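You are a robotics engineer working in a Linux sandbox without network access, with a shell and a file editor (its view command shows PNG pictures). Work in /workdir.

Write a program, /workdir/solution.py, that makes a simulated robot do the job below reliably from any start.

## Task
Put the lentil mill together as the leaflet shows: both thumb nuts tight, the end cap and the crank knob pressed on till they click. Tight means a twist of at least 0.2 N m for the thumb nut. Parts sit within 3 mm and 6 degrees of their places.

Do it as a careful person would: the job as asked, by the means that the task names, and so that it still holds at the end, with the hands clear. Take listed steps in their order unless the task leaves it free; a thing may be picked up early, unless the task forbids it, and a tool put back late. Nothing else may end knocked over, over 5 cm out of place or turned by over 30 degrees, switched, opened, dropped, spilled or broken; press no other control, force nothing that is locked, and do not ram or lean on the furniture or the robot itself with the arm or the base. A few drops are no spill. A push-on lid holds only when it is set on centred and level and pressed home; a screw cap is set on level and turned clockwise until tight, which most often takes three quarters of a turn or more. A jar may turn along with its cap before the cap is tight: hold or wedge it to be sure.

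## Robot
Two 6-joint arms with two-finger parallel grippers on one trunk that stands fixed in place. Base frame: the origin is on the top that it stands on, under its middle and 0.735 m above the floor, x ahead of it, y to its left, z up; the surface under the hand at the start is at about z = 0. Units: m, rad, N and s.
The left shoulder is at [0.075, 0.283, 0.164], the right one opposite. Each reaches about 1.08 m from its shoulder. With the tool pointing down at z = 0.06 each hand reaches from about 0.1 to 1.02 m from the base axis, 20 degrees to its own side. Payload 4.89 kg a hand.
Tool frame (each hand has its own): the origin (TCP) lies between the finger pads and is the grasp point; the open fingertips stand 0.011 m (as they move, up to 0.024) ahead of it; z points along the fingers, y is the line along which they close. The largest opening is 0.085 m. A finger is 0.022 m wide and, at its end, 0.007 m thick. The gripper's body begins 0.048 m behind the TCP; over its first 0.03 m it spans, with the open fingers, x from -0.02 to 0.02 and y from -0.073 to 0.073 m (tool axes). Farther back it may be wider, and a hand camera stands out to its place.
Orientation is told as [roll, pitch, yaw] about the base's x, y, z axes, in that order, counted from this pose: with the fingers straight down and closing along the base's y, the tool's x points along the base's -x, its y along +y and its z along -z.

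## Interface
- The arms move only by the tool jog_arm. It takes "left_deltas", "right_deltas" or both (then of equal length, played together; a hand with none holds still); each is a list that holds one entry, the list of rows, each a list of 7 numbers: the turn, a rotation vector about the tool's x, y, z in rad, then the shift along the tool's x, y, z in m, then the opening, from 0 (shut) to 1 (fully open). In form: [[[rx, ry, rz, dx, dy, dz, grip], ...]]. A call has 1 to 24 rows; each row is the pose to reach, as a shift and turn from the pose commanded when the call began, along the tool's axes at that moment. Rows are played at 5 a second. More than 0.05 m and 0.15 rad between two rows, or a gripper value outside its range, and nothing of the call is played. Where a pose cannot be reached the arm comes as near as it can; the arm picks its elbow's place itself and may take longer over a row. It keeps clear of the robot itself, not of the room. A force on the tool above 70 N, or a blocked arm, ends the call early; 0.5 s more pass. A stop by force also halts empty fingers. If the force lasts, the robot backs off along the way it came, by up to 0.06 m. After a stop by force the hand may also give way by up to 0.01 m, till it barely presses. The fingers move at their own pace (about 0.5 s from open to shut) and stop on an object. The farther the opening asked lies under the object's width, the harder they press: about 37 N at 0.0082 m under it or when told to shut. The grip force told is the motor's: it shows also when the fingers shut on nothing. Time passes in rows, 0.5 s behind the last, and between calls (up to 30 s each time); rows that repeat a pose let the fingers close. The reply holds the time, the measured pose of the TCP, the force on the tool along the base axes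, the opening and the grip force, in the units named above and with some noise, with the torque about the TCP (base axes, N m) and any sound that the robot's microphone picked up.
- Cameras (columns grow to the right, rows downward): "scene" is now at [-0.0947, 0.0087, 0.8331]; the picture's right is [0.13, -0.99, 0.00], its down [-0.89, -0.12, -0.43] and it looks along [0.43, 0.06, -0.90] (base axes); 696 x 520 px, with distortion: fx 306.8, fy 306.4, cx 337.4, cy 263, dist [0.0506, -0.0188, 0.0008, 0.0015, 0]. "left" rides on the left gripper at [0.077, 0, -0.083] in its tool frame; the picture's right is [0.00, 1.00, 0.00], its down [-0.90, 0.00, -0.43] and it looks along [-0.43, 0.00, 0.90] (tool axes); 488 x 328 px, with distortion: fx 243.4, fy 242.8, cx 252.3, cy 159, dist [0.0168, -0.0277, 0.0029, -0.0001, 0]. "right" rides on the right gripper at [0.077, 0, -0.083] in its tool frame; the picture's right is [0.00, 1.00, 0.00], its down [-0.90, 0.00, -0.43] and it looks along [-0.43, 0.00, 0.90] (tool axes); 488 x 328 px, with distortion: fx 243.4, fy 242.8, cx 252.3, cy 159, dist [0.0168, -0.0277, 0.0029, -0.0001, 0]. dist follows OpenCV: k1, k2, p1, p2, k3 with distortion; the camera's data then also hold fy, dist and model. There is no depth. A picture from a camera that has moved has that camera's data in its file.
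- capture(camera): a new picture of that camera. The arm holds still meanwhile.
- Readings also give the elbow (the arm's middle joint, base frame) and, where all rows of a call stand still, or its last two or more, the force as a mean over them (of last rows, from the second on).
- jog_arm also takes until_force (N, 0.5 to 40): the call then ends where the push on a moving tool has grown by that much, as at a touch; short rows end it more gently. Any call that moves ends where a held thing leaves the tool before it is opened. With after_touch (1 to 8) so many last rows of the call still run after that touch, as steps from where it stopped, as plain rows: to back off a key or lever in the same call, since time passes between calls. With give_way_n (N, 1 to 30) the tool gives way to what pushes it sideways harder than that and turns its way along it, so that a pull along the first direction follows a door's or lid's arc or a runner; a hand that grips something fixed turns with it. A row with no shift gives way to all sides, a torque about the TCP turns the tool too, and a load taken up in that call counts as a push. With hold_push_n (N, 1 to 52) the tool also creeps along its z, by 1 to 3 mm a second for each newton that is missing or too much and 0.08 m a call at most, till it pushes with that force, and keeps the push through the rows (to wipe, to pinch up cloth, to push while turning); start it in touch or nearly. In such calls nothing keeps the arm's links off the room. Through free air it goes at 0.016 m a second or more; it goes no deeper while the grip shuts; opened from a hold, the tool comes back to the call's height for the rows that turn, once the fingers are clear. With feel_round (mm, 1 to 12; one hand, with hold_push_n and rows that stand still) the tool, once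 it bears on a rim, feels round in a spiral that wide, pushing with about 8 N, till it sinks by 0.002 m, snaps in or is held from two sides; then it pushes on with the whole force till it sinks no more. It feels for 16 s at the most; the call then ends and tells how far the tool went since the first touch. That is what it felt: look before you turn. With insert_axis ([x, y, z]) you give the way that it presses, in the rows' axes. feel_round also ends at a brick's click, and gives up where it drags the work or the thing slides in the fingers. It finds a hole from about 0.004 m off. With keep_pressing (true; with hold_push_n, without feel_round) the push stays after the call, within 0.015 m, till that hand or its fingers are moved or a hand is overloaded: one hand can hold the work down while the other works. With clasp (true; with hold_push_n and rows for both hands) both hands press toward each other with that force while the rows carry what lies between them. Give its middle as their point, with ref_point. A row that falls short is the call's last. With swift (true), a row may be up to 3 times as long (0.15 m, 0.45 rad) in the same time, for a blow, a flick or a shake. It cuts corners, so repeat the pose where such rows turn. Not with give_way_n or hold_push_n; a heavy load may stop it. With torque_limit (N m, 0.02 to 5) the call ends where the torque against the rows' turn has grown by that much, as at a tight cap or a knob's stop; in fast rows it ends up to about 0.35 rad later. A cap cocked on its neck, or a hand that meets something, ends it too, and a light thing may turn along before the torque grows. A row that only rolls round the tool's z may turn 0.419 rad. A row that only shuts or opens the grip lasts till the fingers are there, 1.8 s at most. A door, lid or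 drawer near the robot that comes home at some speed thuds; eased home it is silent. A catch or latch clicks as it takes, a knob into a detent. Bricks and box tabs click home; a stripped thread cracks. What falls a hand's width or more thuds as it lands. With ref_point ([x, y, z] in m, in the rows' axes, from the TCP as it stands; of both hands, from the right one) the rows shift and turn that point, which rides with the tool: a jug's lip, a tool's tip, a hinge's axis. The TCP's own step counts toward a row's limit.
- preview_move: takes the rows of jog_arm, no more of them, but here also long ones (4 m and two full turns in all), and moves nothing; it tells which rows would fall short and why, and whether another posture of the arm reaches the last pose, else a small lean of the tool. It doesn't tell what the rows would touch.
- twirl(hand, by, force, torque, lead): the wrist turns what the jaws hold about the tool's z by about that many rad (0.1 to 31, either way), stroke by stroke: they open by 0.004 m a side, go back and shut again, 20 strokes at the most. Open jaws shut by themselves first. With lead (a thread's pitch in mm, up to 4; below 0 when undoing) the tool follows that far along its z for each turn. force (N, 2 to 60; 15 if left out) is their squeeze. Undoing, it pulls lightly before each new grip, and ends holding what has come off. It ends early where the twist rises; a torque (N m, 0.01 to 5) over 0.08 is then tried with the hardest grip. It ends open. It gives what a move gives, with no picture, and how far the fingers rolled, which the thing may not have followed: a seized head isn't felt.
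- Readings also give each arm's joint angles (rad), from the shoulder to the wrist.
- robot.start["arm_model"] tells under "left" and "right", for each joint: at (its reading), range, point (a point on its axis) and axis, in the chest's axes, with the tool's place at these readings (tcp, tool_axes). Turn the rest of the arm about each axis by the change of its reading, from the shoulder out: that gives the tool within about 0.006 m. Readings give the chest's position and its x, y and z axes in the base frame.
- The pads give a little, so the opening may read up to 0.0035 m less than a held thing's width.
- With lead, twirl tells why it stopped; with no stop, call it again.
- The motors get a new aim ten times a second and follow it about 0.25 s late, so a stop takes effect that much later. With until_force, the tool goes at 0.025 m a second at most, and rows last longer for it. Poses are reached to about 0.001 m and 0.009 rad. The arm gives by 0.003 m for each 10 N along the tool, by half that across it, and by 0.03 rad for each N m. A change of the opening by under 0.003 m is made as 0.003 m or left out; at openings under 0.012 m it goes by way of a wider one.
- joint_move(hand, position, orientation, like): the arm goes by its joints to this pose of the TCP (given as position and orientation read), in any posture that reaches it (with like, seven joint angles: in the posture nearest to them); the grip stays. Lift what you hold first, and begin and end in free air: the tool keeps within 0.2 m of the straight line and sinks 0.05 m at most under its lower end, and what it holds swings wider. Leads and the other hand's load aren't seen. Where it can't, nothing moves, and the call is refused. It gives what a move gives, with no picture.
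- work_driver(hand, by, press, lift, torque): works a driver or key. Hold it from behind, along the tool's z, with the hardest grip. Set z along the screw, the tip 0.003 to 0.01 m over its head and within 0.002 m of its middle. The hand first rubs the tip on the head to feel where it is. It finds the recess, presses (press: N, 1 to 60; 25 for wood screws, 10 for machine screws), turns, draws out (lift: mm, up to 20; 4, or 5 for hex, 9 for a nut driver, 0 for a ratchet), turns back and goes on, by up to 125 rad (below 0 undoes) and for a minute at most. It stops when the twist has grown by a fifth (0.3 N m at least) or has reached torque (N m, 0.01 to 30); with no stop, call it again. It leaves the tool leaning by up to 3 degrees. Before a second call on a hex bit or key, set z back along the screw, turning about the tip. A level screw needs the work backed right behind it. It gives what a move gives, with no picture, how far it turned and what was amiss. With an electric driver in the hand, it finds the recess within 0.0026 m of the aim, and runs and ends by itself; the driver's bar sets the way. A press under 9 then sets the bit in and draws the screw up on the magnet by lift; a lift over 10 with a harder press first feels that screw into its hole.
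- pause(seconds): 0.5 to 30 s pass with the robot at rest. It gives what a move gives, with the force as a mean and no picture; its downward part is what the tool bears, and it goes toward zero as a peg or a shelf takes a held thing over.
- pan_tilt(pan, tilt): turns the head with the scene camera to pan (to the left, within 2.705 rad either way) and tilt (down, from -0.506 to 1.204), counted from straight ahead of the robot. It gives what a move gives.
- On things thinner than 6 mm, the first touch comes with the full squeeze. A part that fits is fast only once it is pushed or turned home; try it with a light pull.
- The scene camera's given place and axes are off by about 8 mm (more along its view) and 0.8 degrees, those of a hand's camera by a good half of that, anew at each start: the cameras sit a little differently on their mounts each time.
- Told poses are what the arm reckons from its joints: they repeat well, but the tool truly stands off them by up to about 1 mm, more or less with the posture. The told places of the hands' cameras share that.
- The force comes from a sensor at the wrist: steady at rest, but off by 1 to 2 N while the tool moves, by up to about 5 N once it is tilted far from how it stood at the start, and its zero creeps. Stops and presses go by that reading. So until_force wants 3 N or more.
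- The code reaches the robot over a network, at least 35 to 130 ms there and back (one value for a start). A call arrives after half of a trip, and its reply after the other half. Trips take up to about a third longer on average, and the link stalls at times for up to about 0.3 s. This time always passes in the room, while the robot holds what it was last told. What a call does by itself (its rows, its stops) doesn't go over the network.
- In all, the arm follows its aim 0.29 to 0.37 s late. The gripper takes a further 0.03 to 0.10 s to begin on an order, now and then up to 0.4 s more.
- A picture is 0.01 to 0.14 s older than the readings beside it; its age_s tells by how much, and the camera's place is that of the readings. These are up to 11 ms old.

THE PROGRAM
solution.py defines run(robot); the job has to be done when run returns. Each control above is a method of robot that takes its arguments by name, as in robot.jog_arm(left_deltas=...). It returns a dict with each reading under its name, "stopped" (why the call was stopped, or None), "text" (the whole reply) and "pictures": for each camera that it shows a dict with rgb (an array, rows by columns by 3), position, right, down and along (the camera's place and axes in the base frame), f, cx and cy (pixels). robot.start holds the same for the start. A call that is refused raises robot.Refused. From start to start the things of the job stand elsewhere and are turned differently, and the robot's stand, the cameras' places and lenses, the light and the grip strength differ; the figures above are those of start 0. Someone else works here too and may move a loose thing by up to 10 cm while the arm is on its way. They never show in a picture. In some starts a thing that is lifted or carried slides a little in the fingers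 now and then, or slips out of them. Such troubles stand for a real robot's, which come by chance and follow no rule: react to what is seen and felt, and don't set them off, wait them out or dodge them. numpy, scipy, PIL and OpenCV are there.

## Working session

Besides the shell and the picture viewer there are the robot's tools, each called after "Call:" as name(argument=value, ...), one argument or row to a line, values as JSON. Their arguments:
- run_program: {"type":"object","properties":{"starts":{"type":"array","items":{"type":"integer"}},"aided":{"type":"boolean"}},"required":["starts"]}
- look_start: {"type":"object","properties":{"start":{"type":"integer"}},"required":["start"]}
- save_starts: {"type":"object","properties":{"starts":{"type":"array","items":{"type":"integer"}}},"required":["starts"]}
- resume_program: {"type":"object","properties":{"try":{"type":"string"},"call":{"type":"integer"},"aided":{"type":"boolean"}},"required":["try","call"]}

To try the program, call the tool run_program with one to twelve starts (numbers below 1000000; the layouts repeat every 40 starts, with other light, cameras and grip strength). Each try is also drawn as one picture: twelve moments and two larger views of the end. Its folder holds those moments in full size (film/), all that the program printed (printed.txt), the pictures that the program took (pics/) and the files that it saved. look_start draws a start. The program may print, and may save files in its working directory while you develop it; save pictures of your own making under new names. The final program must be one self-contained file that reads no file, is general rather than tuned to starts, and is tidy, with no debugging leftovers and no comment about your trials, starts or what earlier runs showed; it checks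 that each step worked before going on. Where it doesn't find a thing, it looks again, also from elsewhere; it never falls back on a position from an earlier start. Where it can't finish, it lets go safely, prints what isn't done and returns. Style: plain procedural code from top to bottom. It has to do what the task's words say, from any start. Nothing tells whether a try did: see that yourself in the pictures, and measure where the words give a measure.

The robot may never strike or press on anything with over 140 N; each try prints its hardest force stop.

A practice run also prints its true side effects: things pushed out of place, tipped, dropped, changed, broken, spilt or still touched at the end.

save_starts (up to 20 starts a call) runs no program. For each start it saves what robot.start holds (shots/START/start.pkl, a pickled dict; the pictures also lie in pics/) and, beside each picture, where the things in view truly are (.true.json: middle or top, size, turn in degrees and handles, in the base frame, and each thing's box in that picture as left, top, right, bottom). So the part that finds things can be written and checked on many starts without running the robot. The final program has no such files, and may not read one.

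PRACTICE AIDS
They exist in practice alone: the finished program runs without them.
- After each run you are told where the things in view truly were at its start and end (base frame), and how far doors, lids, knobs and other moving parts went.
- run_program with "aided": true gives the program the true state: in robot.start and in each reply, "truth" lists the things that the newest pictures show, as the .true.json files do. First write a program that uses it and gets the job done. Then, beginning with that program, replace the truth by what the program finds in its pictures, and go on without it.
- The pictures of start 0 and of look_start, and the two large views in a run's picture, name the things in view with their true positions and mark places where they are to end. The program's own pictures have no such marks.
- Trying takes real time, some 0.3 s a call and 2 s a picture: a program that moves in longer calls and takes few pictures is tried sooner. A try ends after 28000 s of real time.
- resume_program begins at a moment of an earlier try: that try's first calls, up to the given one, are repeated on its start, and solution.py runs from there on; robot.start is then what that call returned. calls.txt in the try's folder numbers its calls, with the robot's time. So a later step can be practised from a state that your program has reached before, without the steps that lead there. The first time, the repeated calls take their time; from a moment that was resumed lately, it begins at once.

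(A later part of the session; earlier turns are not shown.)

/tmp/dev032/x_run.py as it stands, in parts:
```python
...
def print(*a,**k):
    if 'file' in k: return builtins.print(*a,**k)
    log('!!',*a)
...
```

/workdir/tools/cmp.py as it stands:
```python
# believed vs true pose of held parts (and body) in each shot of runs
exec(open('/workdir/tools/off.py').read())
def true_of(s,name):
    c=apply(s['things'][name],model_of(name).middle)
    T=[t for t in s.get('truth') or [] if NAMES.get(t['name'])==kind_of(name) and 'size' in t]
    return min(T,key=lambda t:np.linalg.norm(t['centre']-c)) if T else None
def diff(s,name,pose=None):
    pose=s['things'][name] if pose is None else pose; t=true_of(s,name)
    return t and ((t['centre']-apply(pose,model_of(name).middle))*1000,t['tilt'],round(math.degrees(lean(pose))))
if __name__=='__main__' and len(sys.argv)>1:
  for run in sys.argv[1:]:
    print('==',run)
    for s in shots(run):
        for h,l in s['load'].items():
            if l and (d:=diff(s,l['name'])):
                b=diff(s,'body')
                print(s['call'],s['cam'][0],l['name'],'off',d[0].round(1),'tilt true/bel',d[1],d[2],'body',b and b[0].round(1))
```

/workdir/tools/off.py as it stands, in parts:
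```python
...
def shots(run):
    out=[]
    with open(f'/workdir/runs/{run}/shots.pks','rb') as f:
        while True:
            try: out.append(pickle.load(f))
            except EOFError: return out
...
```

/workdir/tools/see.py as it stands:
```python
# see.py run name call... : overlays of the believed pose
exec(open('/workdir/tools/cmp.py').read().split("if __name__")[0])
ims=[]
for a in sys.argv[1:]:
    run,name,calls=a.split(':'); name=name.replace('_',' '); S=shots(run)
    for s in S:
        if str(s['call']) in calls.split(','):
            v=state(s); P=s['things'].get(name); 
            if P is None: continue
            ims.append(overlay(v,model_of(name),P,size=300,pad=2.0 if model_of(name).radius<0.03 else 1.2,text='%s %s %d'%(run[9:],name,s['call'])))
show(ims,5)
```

```bash
cd /workdir && python3 tools/see.py 032_start28:cap:539,541,543,545,548,559,561,563 032_start27:crank:507,509,512 && python3 - <<'E'
exec(open('/workdir/tools/cmp.py').read().split("if __name__")[0])
for run,name,calls in (('032_start28','cap',(539,545,548,559,623)),('032_start27','crank',(507,512,530))):
    for s in shots(run):
        if s['call'] in calls and name in s['things']: print(s['call'],true_of(s,name) and true_of(s,name)['centre'],true_of(s,name) and true_of(s,name)['yaw'],diff(s,name))
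E
sed -n '/at cap 0.1398/,/checkpoint press_on_cap/p' runs/032_start28/log.txt | grep -E "inspect|seek|aside|pregr|grip|shov" | cut -c1-120; grep "\] cap" runs/032_start28/log.txt
```

```text
539 [0.162, -0.323, 0.008] 87.0 (array([-173.07,  361.09,   -1.55]), 87, 127)
545 [0.162, -0.323, 0.008] 87.0 (array([-198.33,  321.87,   -0.34]), 87, 64)
548 [0.162, -0.323, 0.008] 87.0 (array([-201.13,  320.29,   -2.77]), 87, 98)
559 [0.162, -0.323, 0.008] 87.0 (array([-201.65,  320.99,   -0.26]), 87, 90)
507 [0.484, 0.111, 0.011] -102.0 (array([ 5.49, -0.9 , -4.19]), 0, 33)
512 [0.484, 0.111, 0.011] -102.0 (array([ 7.19, -0.73, -7.19]), 0, 22)
[559 1459s] inspect cap 0.3661 0.3661 [-1061.67   771.19  -335.17   -12.48    -2.76     4.09]
[561 1464s] inspect cap 0.3145 0.4198 0.2091 [ 0.49 -3.76  7.76  5.6  -1.74  0.05]
[563 1469s] inspect cap 0.2624 0.187 0.333 [-2348.97   256.29 -1966.68    -6.55    -8.18     0.31]
[565 1475s] inspect cap 0.2445 0.09493 0.3839 [2034.22 -419.07  773.71  -24.03   14.88   45.1 ]
[569 1486s] seek cap 0.4572 [ 0.34 -0.69  0.01]
[572 1493s] inspect cap 0.4323 0.4323 [-433.99 -416.56  479.3    11.71  -30.67   19.87]
[574 1497s] inspect cap 0.2444 0.4329 0.05669 [-2.25  0.5   1.22  0.38  0.03 -0.01]
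[577 1506s] seek cap 0.4652 [ 0.3  -0.7   0.01]
[580 1512s] inspect cap 0.415 0.415 [-1607.18  -306.77   415.8      0.98    16.87   -13.39]
[582 1517s] inspect cap 0.3414 0.2393 0.356 [-3073.87   474.43   106.21   -13.41   -15.56    -2.43]
[584 1523s] inspect cap 0.3243 0.4046 0.2309 [1300.71 -142.33  809.89  -15.      4.72   24.74]
[586 1528s] inspect cap 0.2592 0.4039 0.1031 [-2922.49  -119.69  -137.06     6.99     4.09     2.11]
[589 1538s] seek cap 0.4227 [ 0.29 -0.68  0.01]
[592 1545s] inspect cap 0.4601 0.4601 [-1602.23    85.46   856.97     7.19    11.78     1.51]
[594 1550s] inspect cap 0.3074 0.1654 0.3881 [1607.58 -115.54 -977.65  -13.14    7.61  -15.08]
[596 1555s] inspect cap 0.3174 0.4146 0.1582 [   1.6    -1.36 -184.93   -0.35    1.03   -0.02]
[598 1562s] inspect cap 0.2658 0.06517 0.4596 [-2612.49  -272.7   1608.95    -3.49    23.97   -15.47]
[601 1570s] seek cap 0.4779 [ 0.33 -0.65  0.01]
[604 1576s] inspect cap 0.4309 0.4309 [-1038.92  -193.76     1.84     8.58    -0.19   -13.77]
[606 1581s] inspect cap 0.3237 0.4394 0.1974 [  -1.38   -0.63 -249.19   -1.72    0.65    0.  ]
[608 1586s] inspect cap 0.3195 0.199 0.4169 [ 21.43 -19.32   5.76  -0.36   0.16  -0.45]
[610 1591s] inspect cap 0.2889 0.4292 0.1414 [  -4.37    3.28 -177.09   -0.48    1.03   -0.01]
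[613 1598s] seek cap 0.646 [ 0.16 -0.33  0.01]
[617 1607s] inspect cap 0.5893 0.5893 [-1521.05   304.6    445.08     0.3    -11.05     9.48]
[621 1616s] inspect cap 0.5686 0.5454 0.6082 [-123.5   147.57 -545.43   -1.43   -0.74    0.42]
[623 1623s] aside cap right [ 0.33 -0.35  0.02] 1.633 1.571
[626 1632s] pregrasp cap right 0.5636 [149.06 -96.64   9.29   1.62   2.57   0.77] tool [-0.9   0.06 -0.43] 0.016 2.512
[629 1637s] grip 0.0156 23.3
[639 1655s] inspect cap 0.7091 0.7091 [   7.18  -24.5  -171.94   -0.71   -0.31    0.11]
[641 1659s] inspect cap 0.6303 0.7027 0.5535 [ 11.04 -13.16 -26.03   0.87   0.4   -0.43]
[644 1667s] pregrasp cap right 0.7145 [-26.19  29.18 -50.94   0.22   0.02  -0.44] tool [-0.  0. -1.] 0.016 2.122
[647 1672s] grip 0.0152 23.8
[40 90s] cap 0.4452
```

View /workdir/pics/a.png

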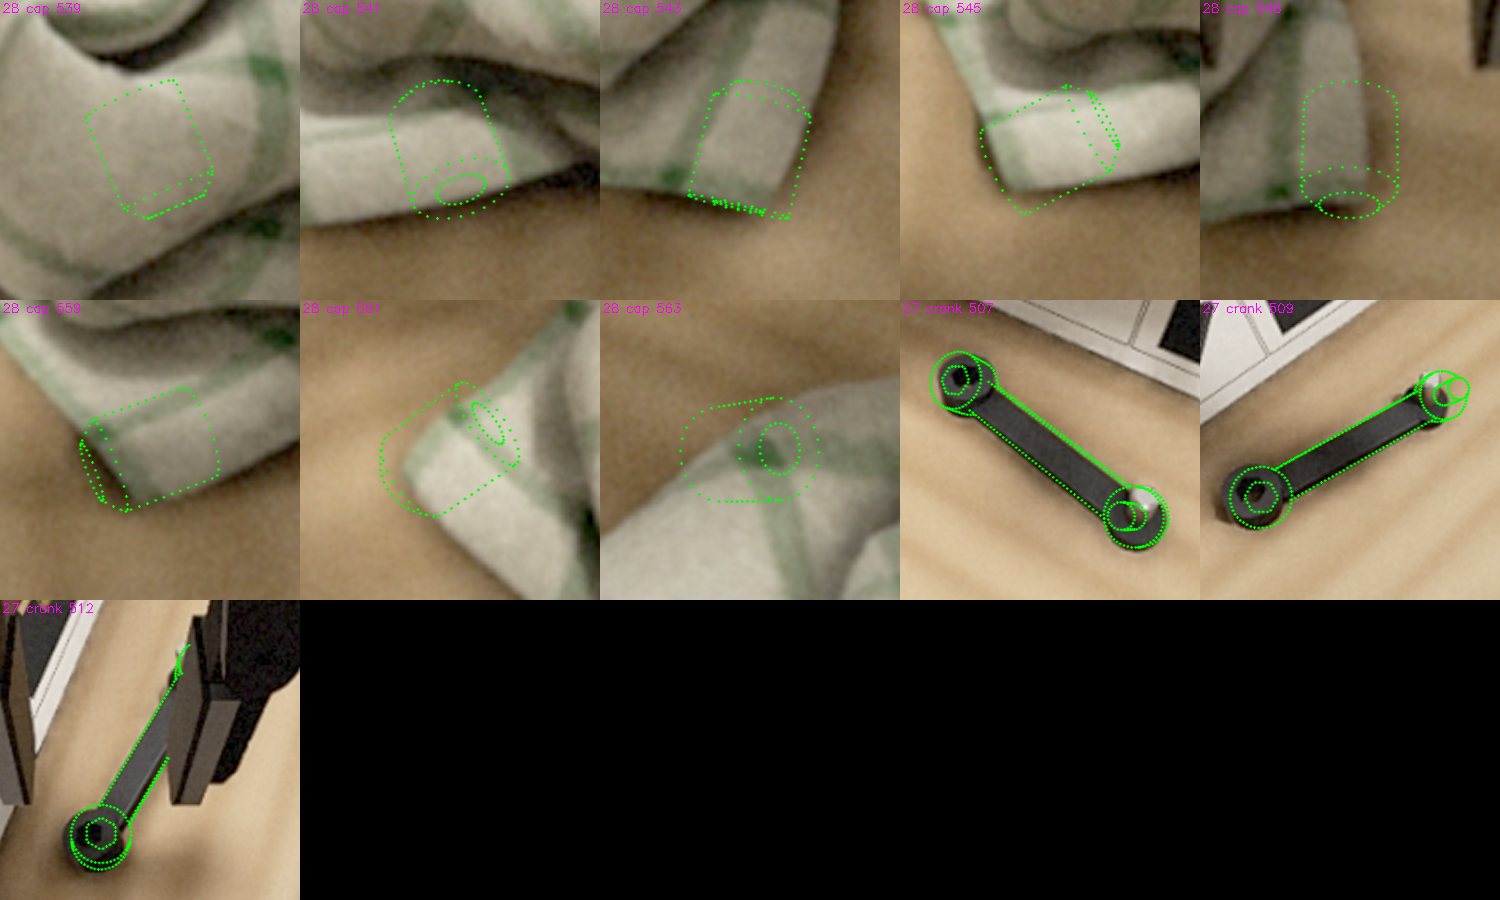

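```bash
cd /workdir && wc -l dev/*.py tools/*
```

```text
   102 dev/00_head.py
    92 dev/10_solid.py
    90 dev/11_models.py
     9 dev/12_rest.py
   126 dev/20_arm.py
   113 dev/25_world.py
   214 dev/30_move.py
   244 dev/40_see.py
   186 dev/42_search.py
   101 dev/45_look.py
   147 dev/46_find.py
   117 dev/47_survey.py
   116 dev/50_grasp.py
   217 dev/60_handle.py
   434 dev/70_steps.py
    49 dev/base.py
    19 dev/ex1.py
    28 dev/ex2.py
    21 dev/ex3.py
    10 dev/kin0.py
    55 dev/x_data.py
    32 dev/x_drop.py
    34 dev/x_lib.py
    44 dev/x_m0.py
    69 dev/x_m1.py
    24 dev/x_m2.py
     9 dev/x_m3.py
    44 dev/x_m4.py
    29 dev/x_m5.py
    33 dev/x_m6.py
    40 dev/x_m7.py
    14 dev/x_m8.py
    21 dev/x_prev.py
    13 dev/x_res.py
    18 dev/x_run.py
     2 dev/x_s.py
    47 dev/x_survey.py
     2 tools/build.sh
    19 tools/cal.py
    17 tools/closeups.py
    17 tools/cmp.py
    36 tools/det.py
    14 tools/digest.py
    39 tools/dims.py
     4 tools/ed.py
    22 tools/fake.py
    22 tools/fitbody.py
    34 tools/fitbody2.py
    53 tools/fitparts.py
    22 tools/geo.py
    25 tools/mont.py
     4 tools/mounts.pkl
     4 tools/mounts2.pkl
    38 tools/off.py
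    48 tools/plan.py
    18 tools/pushes.py
    11 tools/see.py
    16 tools/short.pkl
    15 tools/t1.py
     9 tools/t10.py
     6 tools/t11.py
    12 tools/t12.py
     9 tools/t13.py
     5 tools/t14.py
    11 tools/t15.py
    12 tools/t16.py
    14 tools/t17.py
    14 tools/t18.py
     7 tools/t19.py
    19 tools/t2.py
    13 tools/t20.py
    11 tools/t21.py
    13 tools/t22.py
     7 tools/t23.py
     8 tools/t24.py
     3 tools/t3.py
    13 tools/t4.py
    16 tools/t5.py
    13 tools/t6.py
     3 tools/t7.py
    21 tools/t8.py
     6 tools/t9.py
    15 tools/tab.py
    13 tools/tab2.py
    12 tools/truth.py
     3 tools/two.sh
   735 tools/worlds.pkl
  4466 total
```

```bash
cd /workdir && cat dev/00_head.py dev/10_solid.py dev/11_models.py dev/12_rest.py
```

```text
"""Assembles the lentil mill: drawer, spindle, cone, ring, hopper, nuts, sleeve, crank, knob, cap.

Every part is described by a small solid model. The models are matched to the hand cameras'
pictures to find the parts, and they serve as obstacles when grasps and routes are chosen.
Lengths are in metres unless a name or a comment says mm; a pose is a 4 x 4 matrix.
"""
import functools
import itertools
import math
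from types import SimpleNamespace

import cv2
import numpy as np
from scipy import ndimage
from scipy.spatial import ConvexHull
from scipy.spatial.transform import Rotation

MM = 0.001
HANDS = ("left", "right")

# What the program knows while it runs.
now = SimpleNamespace()


class Failed(Exception):
    """A step did not work."""


def whim(count):
    """Small random costs that make a step go another way each time that it is tried again."""
    return now.chance.uniform(0, 0.25 * now.attempt, count)


# ---------------------------------------------------------------------------------------------
# Poses
# ---------------------------------------------------------------------------------------------

def shift(x=0.0, y=0.0, z=0.0):
    pose = np.eye(4)
    pose[:3, 3] = x, y, z
    return pose


def turn(axis, angle):
    """The turn about "x", "y" or "z"; an array of angles gives an array of poses."""
    angle = np.asarray(angle, float)
    i, j = {"x": (1, 2), "y": (2, 0), "z": (0, 1)}[axis]
    pose = np.broadcast_to(np.eye(4), angle.shape + (4, 4)).copy()
    pose[..., i, i] = pose[..., j, j] = np.cos(angle)
    pose[..., j, i] = np.sin(angle)
    pose[..., i, j] = -np.sin(angle)
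    return pose


def nudge(step):
    """The pose of a step: a rotation vector and then a shift."""
    pose = shift(*step[3:6])
    pose[:3, :3] = Rotation.from_rotvec(step[:3]).as_matrix()
    return pose


def inverse(pose):
    return np.linalg.inv(pose)


def step_between(start, end):
    """The turn and the shift from one pose to another, in the axes of the first."""
    change = inverse(start) @ end
    return np.r_[Rotation.from_matrix(change[:3, :3]).as_rotvec(), change[:3, 3]]


def apply(pose, points):
    return np.asarray(points) @ pose[:3, :3].T + pose[:3, 3]


def unit(vectors):
    return vectors / (np.linalg.norm(vectors, axis=-1, keepdims=True) + 1e-12)


def wrap(angle, period=2 * math.pi):
    return (angle + period / 2) % period - period / 2


def heading(pose):
    return math.atan2(pose[1, 0], pose[0, 0])


def lean(pose):
    """The angle between a pose's z and the vertical."""
    return math.acos(min(1.0, max(-1.0, pose[2, 2])))


def straight(start, end, spacing=0.01):
    """Poses along the straight way from start to end, both included."""
    step = step_between(start, end)
    count = max(1, math.ceil(max(np.linalg.norm(step[3:]), 0.2 * np.linalg.norm(step[:3])) / spacing))
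    return np.array([start @ nudge(step * k / count) for k in range(count + 1)])


DOWN = turn("y", math.pi)


# ---------------------------------------------------------------------------------------------
# Solid models. Sizes in this section are in mm.
# ---------------------------------------------------------------------------------------------

def circle(radius, x=0.0, y=0.0, sides=24, phase=0.0):
    angles = phase + np.arange(sides) * 2 * math.pi / sides
    return np.c_[x + radius * np.cos(angles), y + radius * np.sin(angles)]


def hexagon(across_flats):
    """A hexagon with two of its flats facing along x."""
    return circle(across_flats / math.sqrt(3), sides=6, phase=math.pi / 6)


def rectangle(x0, x1, y0, y1):
    return np.array([(x0, y0), (x1, y0), (x1, y1), (x0, y1)], float)


def level(outline, z):
    return np.c_[outline, np.full(len(outline), float(z))]


def prism(outline, z0, z1):
    return np.vstack([level(outline, z0), level(outline, z1)])


def block(x0, x1, y0, y1, z0, z1):
    return prism(rectangle(x0, x1, y0, y1), z0, z1)


def lathe(*profile, x=0.0, y=0.0):
    """A convex solid of revolution through (radius, height) pairs."""
    return np.vstack([level(circle(radius, x, y), z) for radius, z in profile])


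def lying(solid):
    """The solid with its y and z exchanged."""
    return solid[:, [0, 2, 1]]


def on_top(outline, z):
    return level(outline, z), (0, 0, 1)


def underneath(outline, z):
    return level(outline, z), (0, 0, -1)


def model(solids, marks=(), spacing=1.5, symmetry=1, reversible=False, rests=(), grips=()):
    """A thing made of convex solids, with marks: outlines on its faces, such as rims of holes.

    It holds points along all edges (with the normals of the two faces that meet there), some points
    inside, the planes of each solid, and a box or cylinder round each solid. Its rests are the ways
    in which it can lie other than upright, each given as a turn (degrees) about x and about y.
    """
    edges, planes, bounds = [], [], []
    for corners in solids:
        hull = ConvexHull(corners)
        normals = hull.equations[:, :3]
        for face, (triangle, neighbours) in enumerate(zip(hull.simplices, hull.neighbors)):
            for k, neighbour in enumerate(neighbours):
                if neighbour > face and normals[face] @ normals[neighbour] < 0.9999:
                    edges.append((*corners[np.delete(triangle, k)], normals[face], normals[neighbour]))
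        planes.append(np.unique(hull.equations.round(4), axis=0) * [1, 1, 1, MM])
        low, high = corners.min(axis=0), corners.max(axis=0)
        middle, half = (low + high) / 2, (high - low) / 2
        reach = np.linalg.norm((corners - middle)[:, :2], axis=1).max()
        is_round = reach < 1.17 * half[:2].min()
        bounds.append((middle * MM, (np.array([reach, reach, half[2]]) if is_round else half) * MM, is_round))
    for outline, normal in marks:
        edges += [(a, b, normal, normal) for a, b in zip(outline, np.roll(outline, 1, axis=0))]
    start, end, first, second = np.array(edges, float).transpose(1, 0, 2)
    length = np.linalg.norm(end - start, axis=1)
    count = np.maximum(1, np.round(length / spacing)).astype(int)
    edge = np.repeat(np.arange(len(count)), count)
    share = np.concatenate([(np.arange(n) + 0.5) / n for n in count])
    bend = (first * second).sum(axis=1)
    corners = np.vstack(solids) * MM
    middle = (corners.min(axis=0) + corners.max(axis=0)) / 2
    trials = np.random.default_rng(0).uniform(corners.min(axis=0), corners.max(axis=0), (2000, 3))
    inside = trials[np.any([(trials @ p[:, :3].T + p[:, 3]).max(axis=1) < -MM for p in planes], axis=0)][:32]
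    rests = [turn("x", x) @ turn("y", y) @ shift(*-middle) for x, y in np.radians([(0, 0), *rests])]
    return SimpleNamespace(
        points=(start[edge] + share[:, None] * (end - start)[edge]) * MM, tangents=unit(end - start)[edge],
        first=first[edge], second=second[edge], sharp=((bend < 0.8) | (bend > 0.9999))[edge],
        lengths=(length / count)[edge] * MM, planes=np.vstack(planes), bounds=bounds,
        plane_starts=np.cumsum([0] + [len(p) for p in planes[:-1]]), solids=[solid * MM for solid in solids],
        corners=corners[ConvexHull(corners).vertices], middle=middle, inside=inside,
        radius=np.linalg.norm(corners - middle, axis=1).max(), symmetry=symmetry, reversible=reversible,
        rests=np.array([shift(z=-apply(rest, corners)[:, 2].min()) @ rest for rest in rests]), grips=grips)


def grip(width, low, high, turns=(0,), half=0.0, y=0.0):
    """Where fingers can hold a part: on two sides a width apart, from height low to high.

    They close along the part's y, turned by one of the turns (degrees) and as its symmetry allows.
    Flat sides reach half to either side of the middle; round ones are touched along a line.
    """
    frames = shift(0, y * MM, (low + high) / 2 * MM) @ turn("z", np.radians(turns))
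    return SimpleNamespace(width=width * MM, frames=frames, half=np.array([half, (high - low) / 2]) * MM,
                           tilts=range(-165, 181, 15))


def end_grip(length, half):
    """Where fingers can hold a lying part by its two ends."""
    frames = shift(z=length / 2 * MM) @ turn("x", np.radians([90, -90]))
    return SimpleNamespace(width=length * MM, frames=frames, half=np.array([half, half]) * MM, tilts=range(0, 60, 15))


# Each frame has z up as assembled. The body's x runs from stud to stud, its y away from the slot.
# The symmetry is the number of turns about z that leave a part as it is (ROUND for any turn).
ROUND = 24
MODELS = {
    "body": model(
        [block(-95, 95, -100, 60, 0, 6), block(-85, 85, -50, 50, 6, 68.4), prism(hexagon(60), 68.4, 76.6),
         *[lathe((7.9, 68.4), (7.9, 94.3), x=x) for x in (-71, 71)],
         *[lathe((3, 94.3), (3, 111.3), x=x) for x in (-71, 71)]],
        [on_top(hexagon(50.7), 76.6), (lying(level(rectangle(-28.6, 28.6, 8, 45.6), -50)), (0, -1, 0))],
        spacing=3),
    "drawer": model(
        [block(-28, 28, 0, 88, 0, 36), block(-30, 30, -6.7, 0, 0, 41.7), lying(lathe((4, -14), (4, -6.7), y=24)),
         lying(lathe((6.3, -25.6), (7.8, -24.1), (7.8, -15.6), (6.3, -14.1), y=24))],
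        [on_top(rectangle(-23.8, 23.8, 4.2, 83.8), 36)], spacing=2.5, rests=[(0, 90), (0, -90), (184, 0)],
        grips=[grip(56, 4, 36, (90, 270), half=14, y=y) for y in (19, 44)]),
    "spindle": model(
        [lathe((4, 0), (4, 15)), lathe((8, 15), (8, 19)), prism(hexagon(9), 19, 109.3),
         lathe((3.4, 109.3), (3.4, 121), (2.4, 122))], symmetry=6, rests=[(92, 0), (0, 92)],
        grips=[grip(9, 68, 92, [30], half=2.5), grip(9, 48, 72, [30], half=2.5), grip(10, 60, 84, [0, 15, 45])]),
    "cone": model(
        [lathe((16.5, 0), (16.5, 9.4), (9.7, 23.2))], [on_top(hexagon(9.2), 23.2), underneath(hexagon(9.6), 0)],
        symmetry=6, rests=[(0, 90), (0, 116), (0, 180)], grips=[grip(33, 0, 9.4, range(0, 60, 15)), end_grip(23.2, 6)]),
    "ring": model(
        [prism(hexagon(50), 0, 26)], [on_top(circle(21.4), 26), underneath(circle(21.4), 0)],
        spacing=2, symmetry=6, reversible=True, rests=[(0, 90)], grips=[grip(50, 10, 26, [30], half=14)]),
    "hopper": model(
        [prism([(83, 12), (28, 28), (-28, 28), (-83, 12), (-83, -12), (-28, -28), (28, -28), (83, -12)], 0, 5),
         lathe((24.8, 5), (34, 28), (34, 44))],
        [on_top(circle(30.3), 44), on_top(circle(10.8), 44), on_top(circle(7), 44),
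         on_top(circle(3.2, 71, sides=12), 5), on_top(circle(3.2, -71, sides=12), 5)],
        spacing=2.5, symmetry=2, rests=[(78, 0), (180, 0)], grips=[grip(68, 28, 44, range(0, 180, 15))]),
    "nut": model(
        [lathe((7, 0), (7, 14.5)), lathe((12.4, 14.5), (12.4, 24), (10.8, 26.5))], [underneath(circle(3.8), 0)],
        symmetry=ROUND, rests=[(0, 70), (0, 90), (0, 180)],
        grips=[grip(24.6, 14.5, 24.5), grip(14, 0, 12), end_grip(26.5, 5)]),
    "sleeve": model(
        [lathe((9, 0), (9, 12))], [on_top(circle(5.9), 12), underneath(circle(5.9), 0)],
        symmetry=ROUND, reversible=True, rests=[(0, 90)], grips=[grip(18, 0, 12), end_grip(12, 6)]),
    "crank": model(
        [lathe((10, 0), (10, 12)), block(0, 75, -5.9, 5.9, 0, 6.8), lathe((9, 0), (9, 7.4), x=75),
         lathe((3.8, 7.4), (3.8, 21), x=75)], [on_top(hexagon(9.5), 12), underneath(hexagon(9.5), 0)],
        rests=[(90, 0), (-90, 0), (0, 186)], grips=[grip(20, 0, 12, range(0, 360, 15))]),
    "knob": model(
        [lathe((9, 0), (9.2, 20)), lathe((8.2, 14.2), (13.6, 24), (13.6, 34), (9, 40))], [underneath(circle(4.2), 0)],
        symmetry=ROUND, rests=[(0, 79), (0, 90), (0, 180)], grips=[grip(27, 24, 34), end_grip(40, 6)]),
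    "cap": model(
        [lathe((8, 0), (8, 16), (5, 19))], [underneath(circle(4), 0)],
        symmetry=ROUND, rests=[(0, 90), (0, 135), (0, 180)], grips=[grip(16, 0, 16), end_grip(19, 5)]),
    "holder": model([lathe((13, 0), (13, 15))], symmetry=ROUND),
    "board": model([block(-135, 135, -150, 150, 0, 10)], spacing=6, symmetry=2),
    "leaflet": model(
        [np.array([(x, y, z) for x in (-210, 210) for y, z in ((0, 0), (134, 265), (193, 0))], float)], spacing=6),
    "clutter": model([block(130, 700, -900, 900, 0, 135),
                      lying(prism([(490, 0), (625, 270), (740, 270), (740, 0)], -900, 900))], spacing=100),
}

# Where each part belongs, in the body's frame.
SEATS = {
    "drawer": shift(0, -0.05, 0.008), "spindle": shift(z=0.0525), "cone": shift(z=0.0715), "ring": shift(z=0.068),
    "hopper": shift(z=0.094), "nut 1": shift(-0.071, 0, 0.099), "nut 2": shift(0.071, 0, 0.099),
    "sleeve": shift(z=0.138), "crank": shift(z=0.15), "knob": shift(0.075, 0, 0.1575), "cap": shift(z=0.162),
}


def kind_of(name):
    """Things of one kind are named by the kind and a number, as "nut 2"."""
    return name.split()[0]


def model_of(name):
    return MODELS[kind_of(name)]


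def alike(name, pose):
    """All poses in which a part is as it is at this one."""
    shape = model_of(name)
    poses = pose @ turn("z", np.arange(shape.symmetry) * 2 * math.pi / shape.symmetry)
    if shape.reversible:
        poses = np.concatenate([poses, poses @ shift(z=2 * shape.middle[2]) @ turn("x", math.pi)])
    return poses
```

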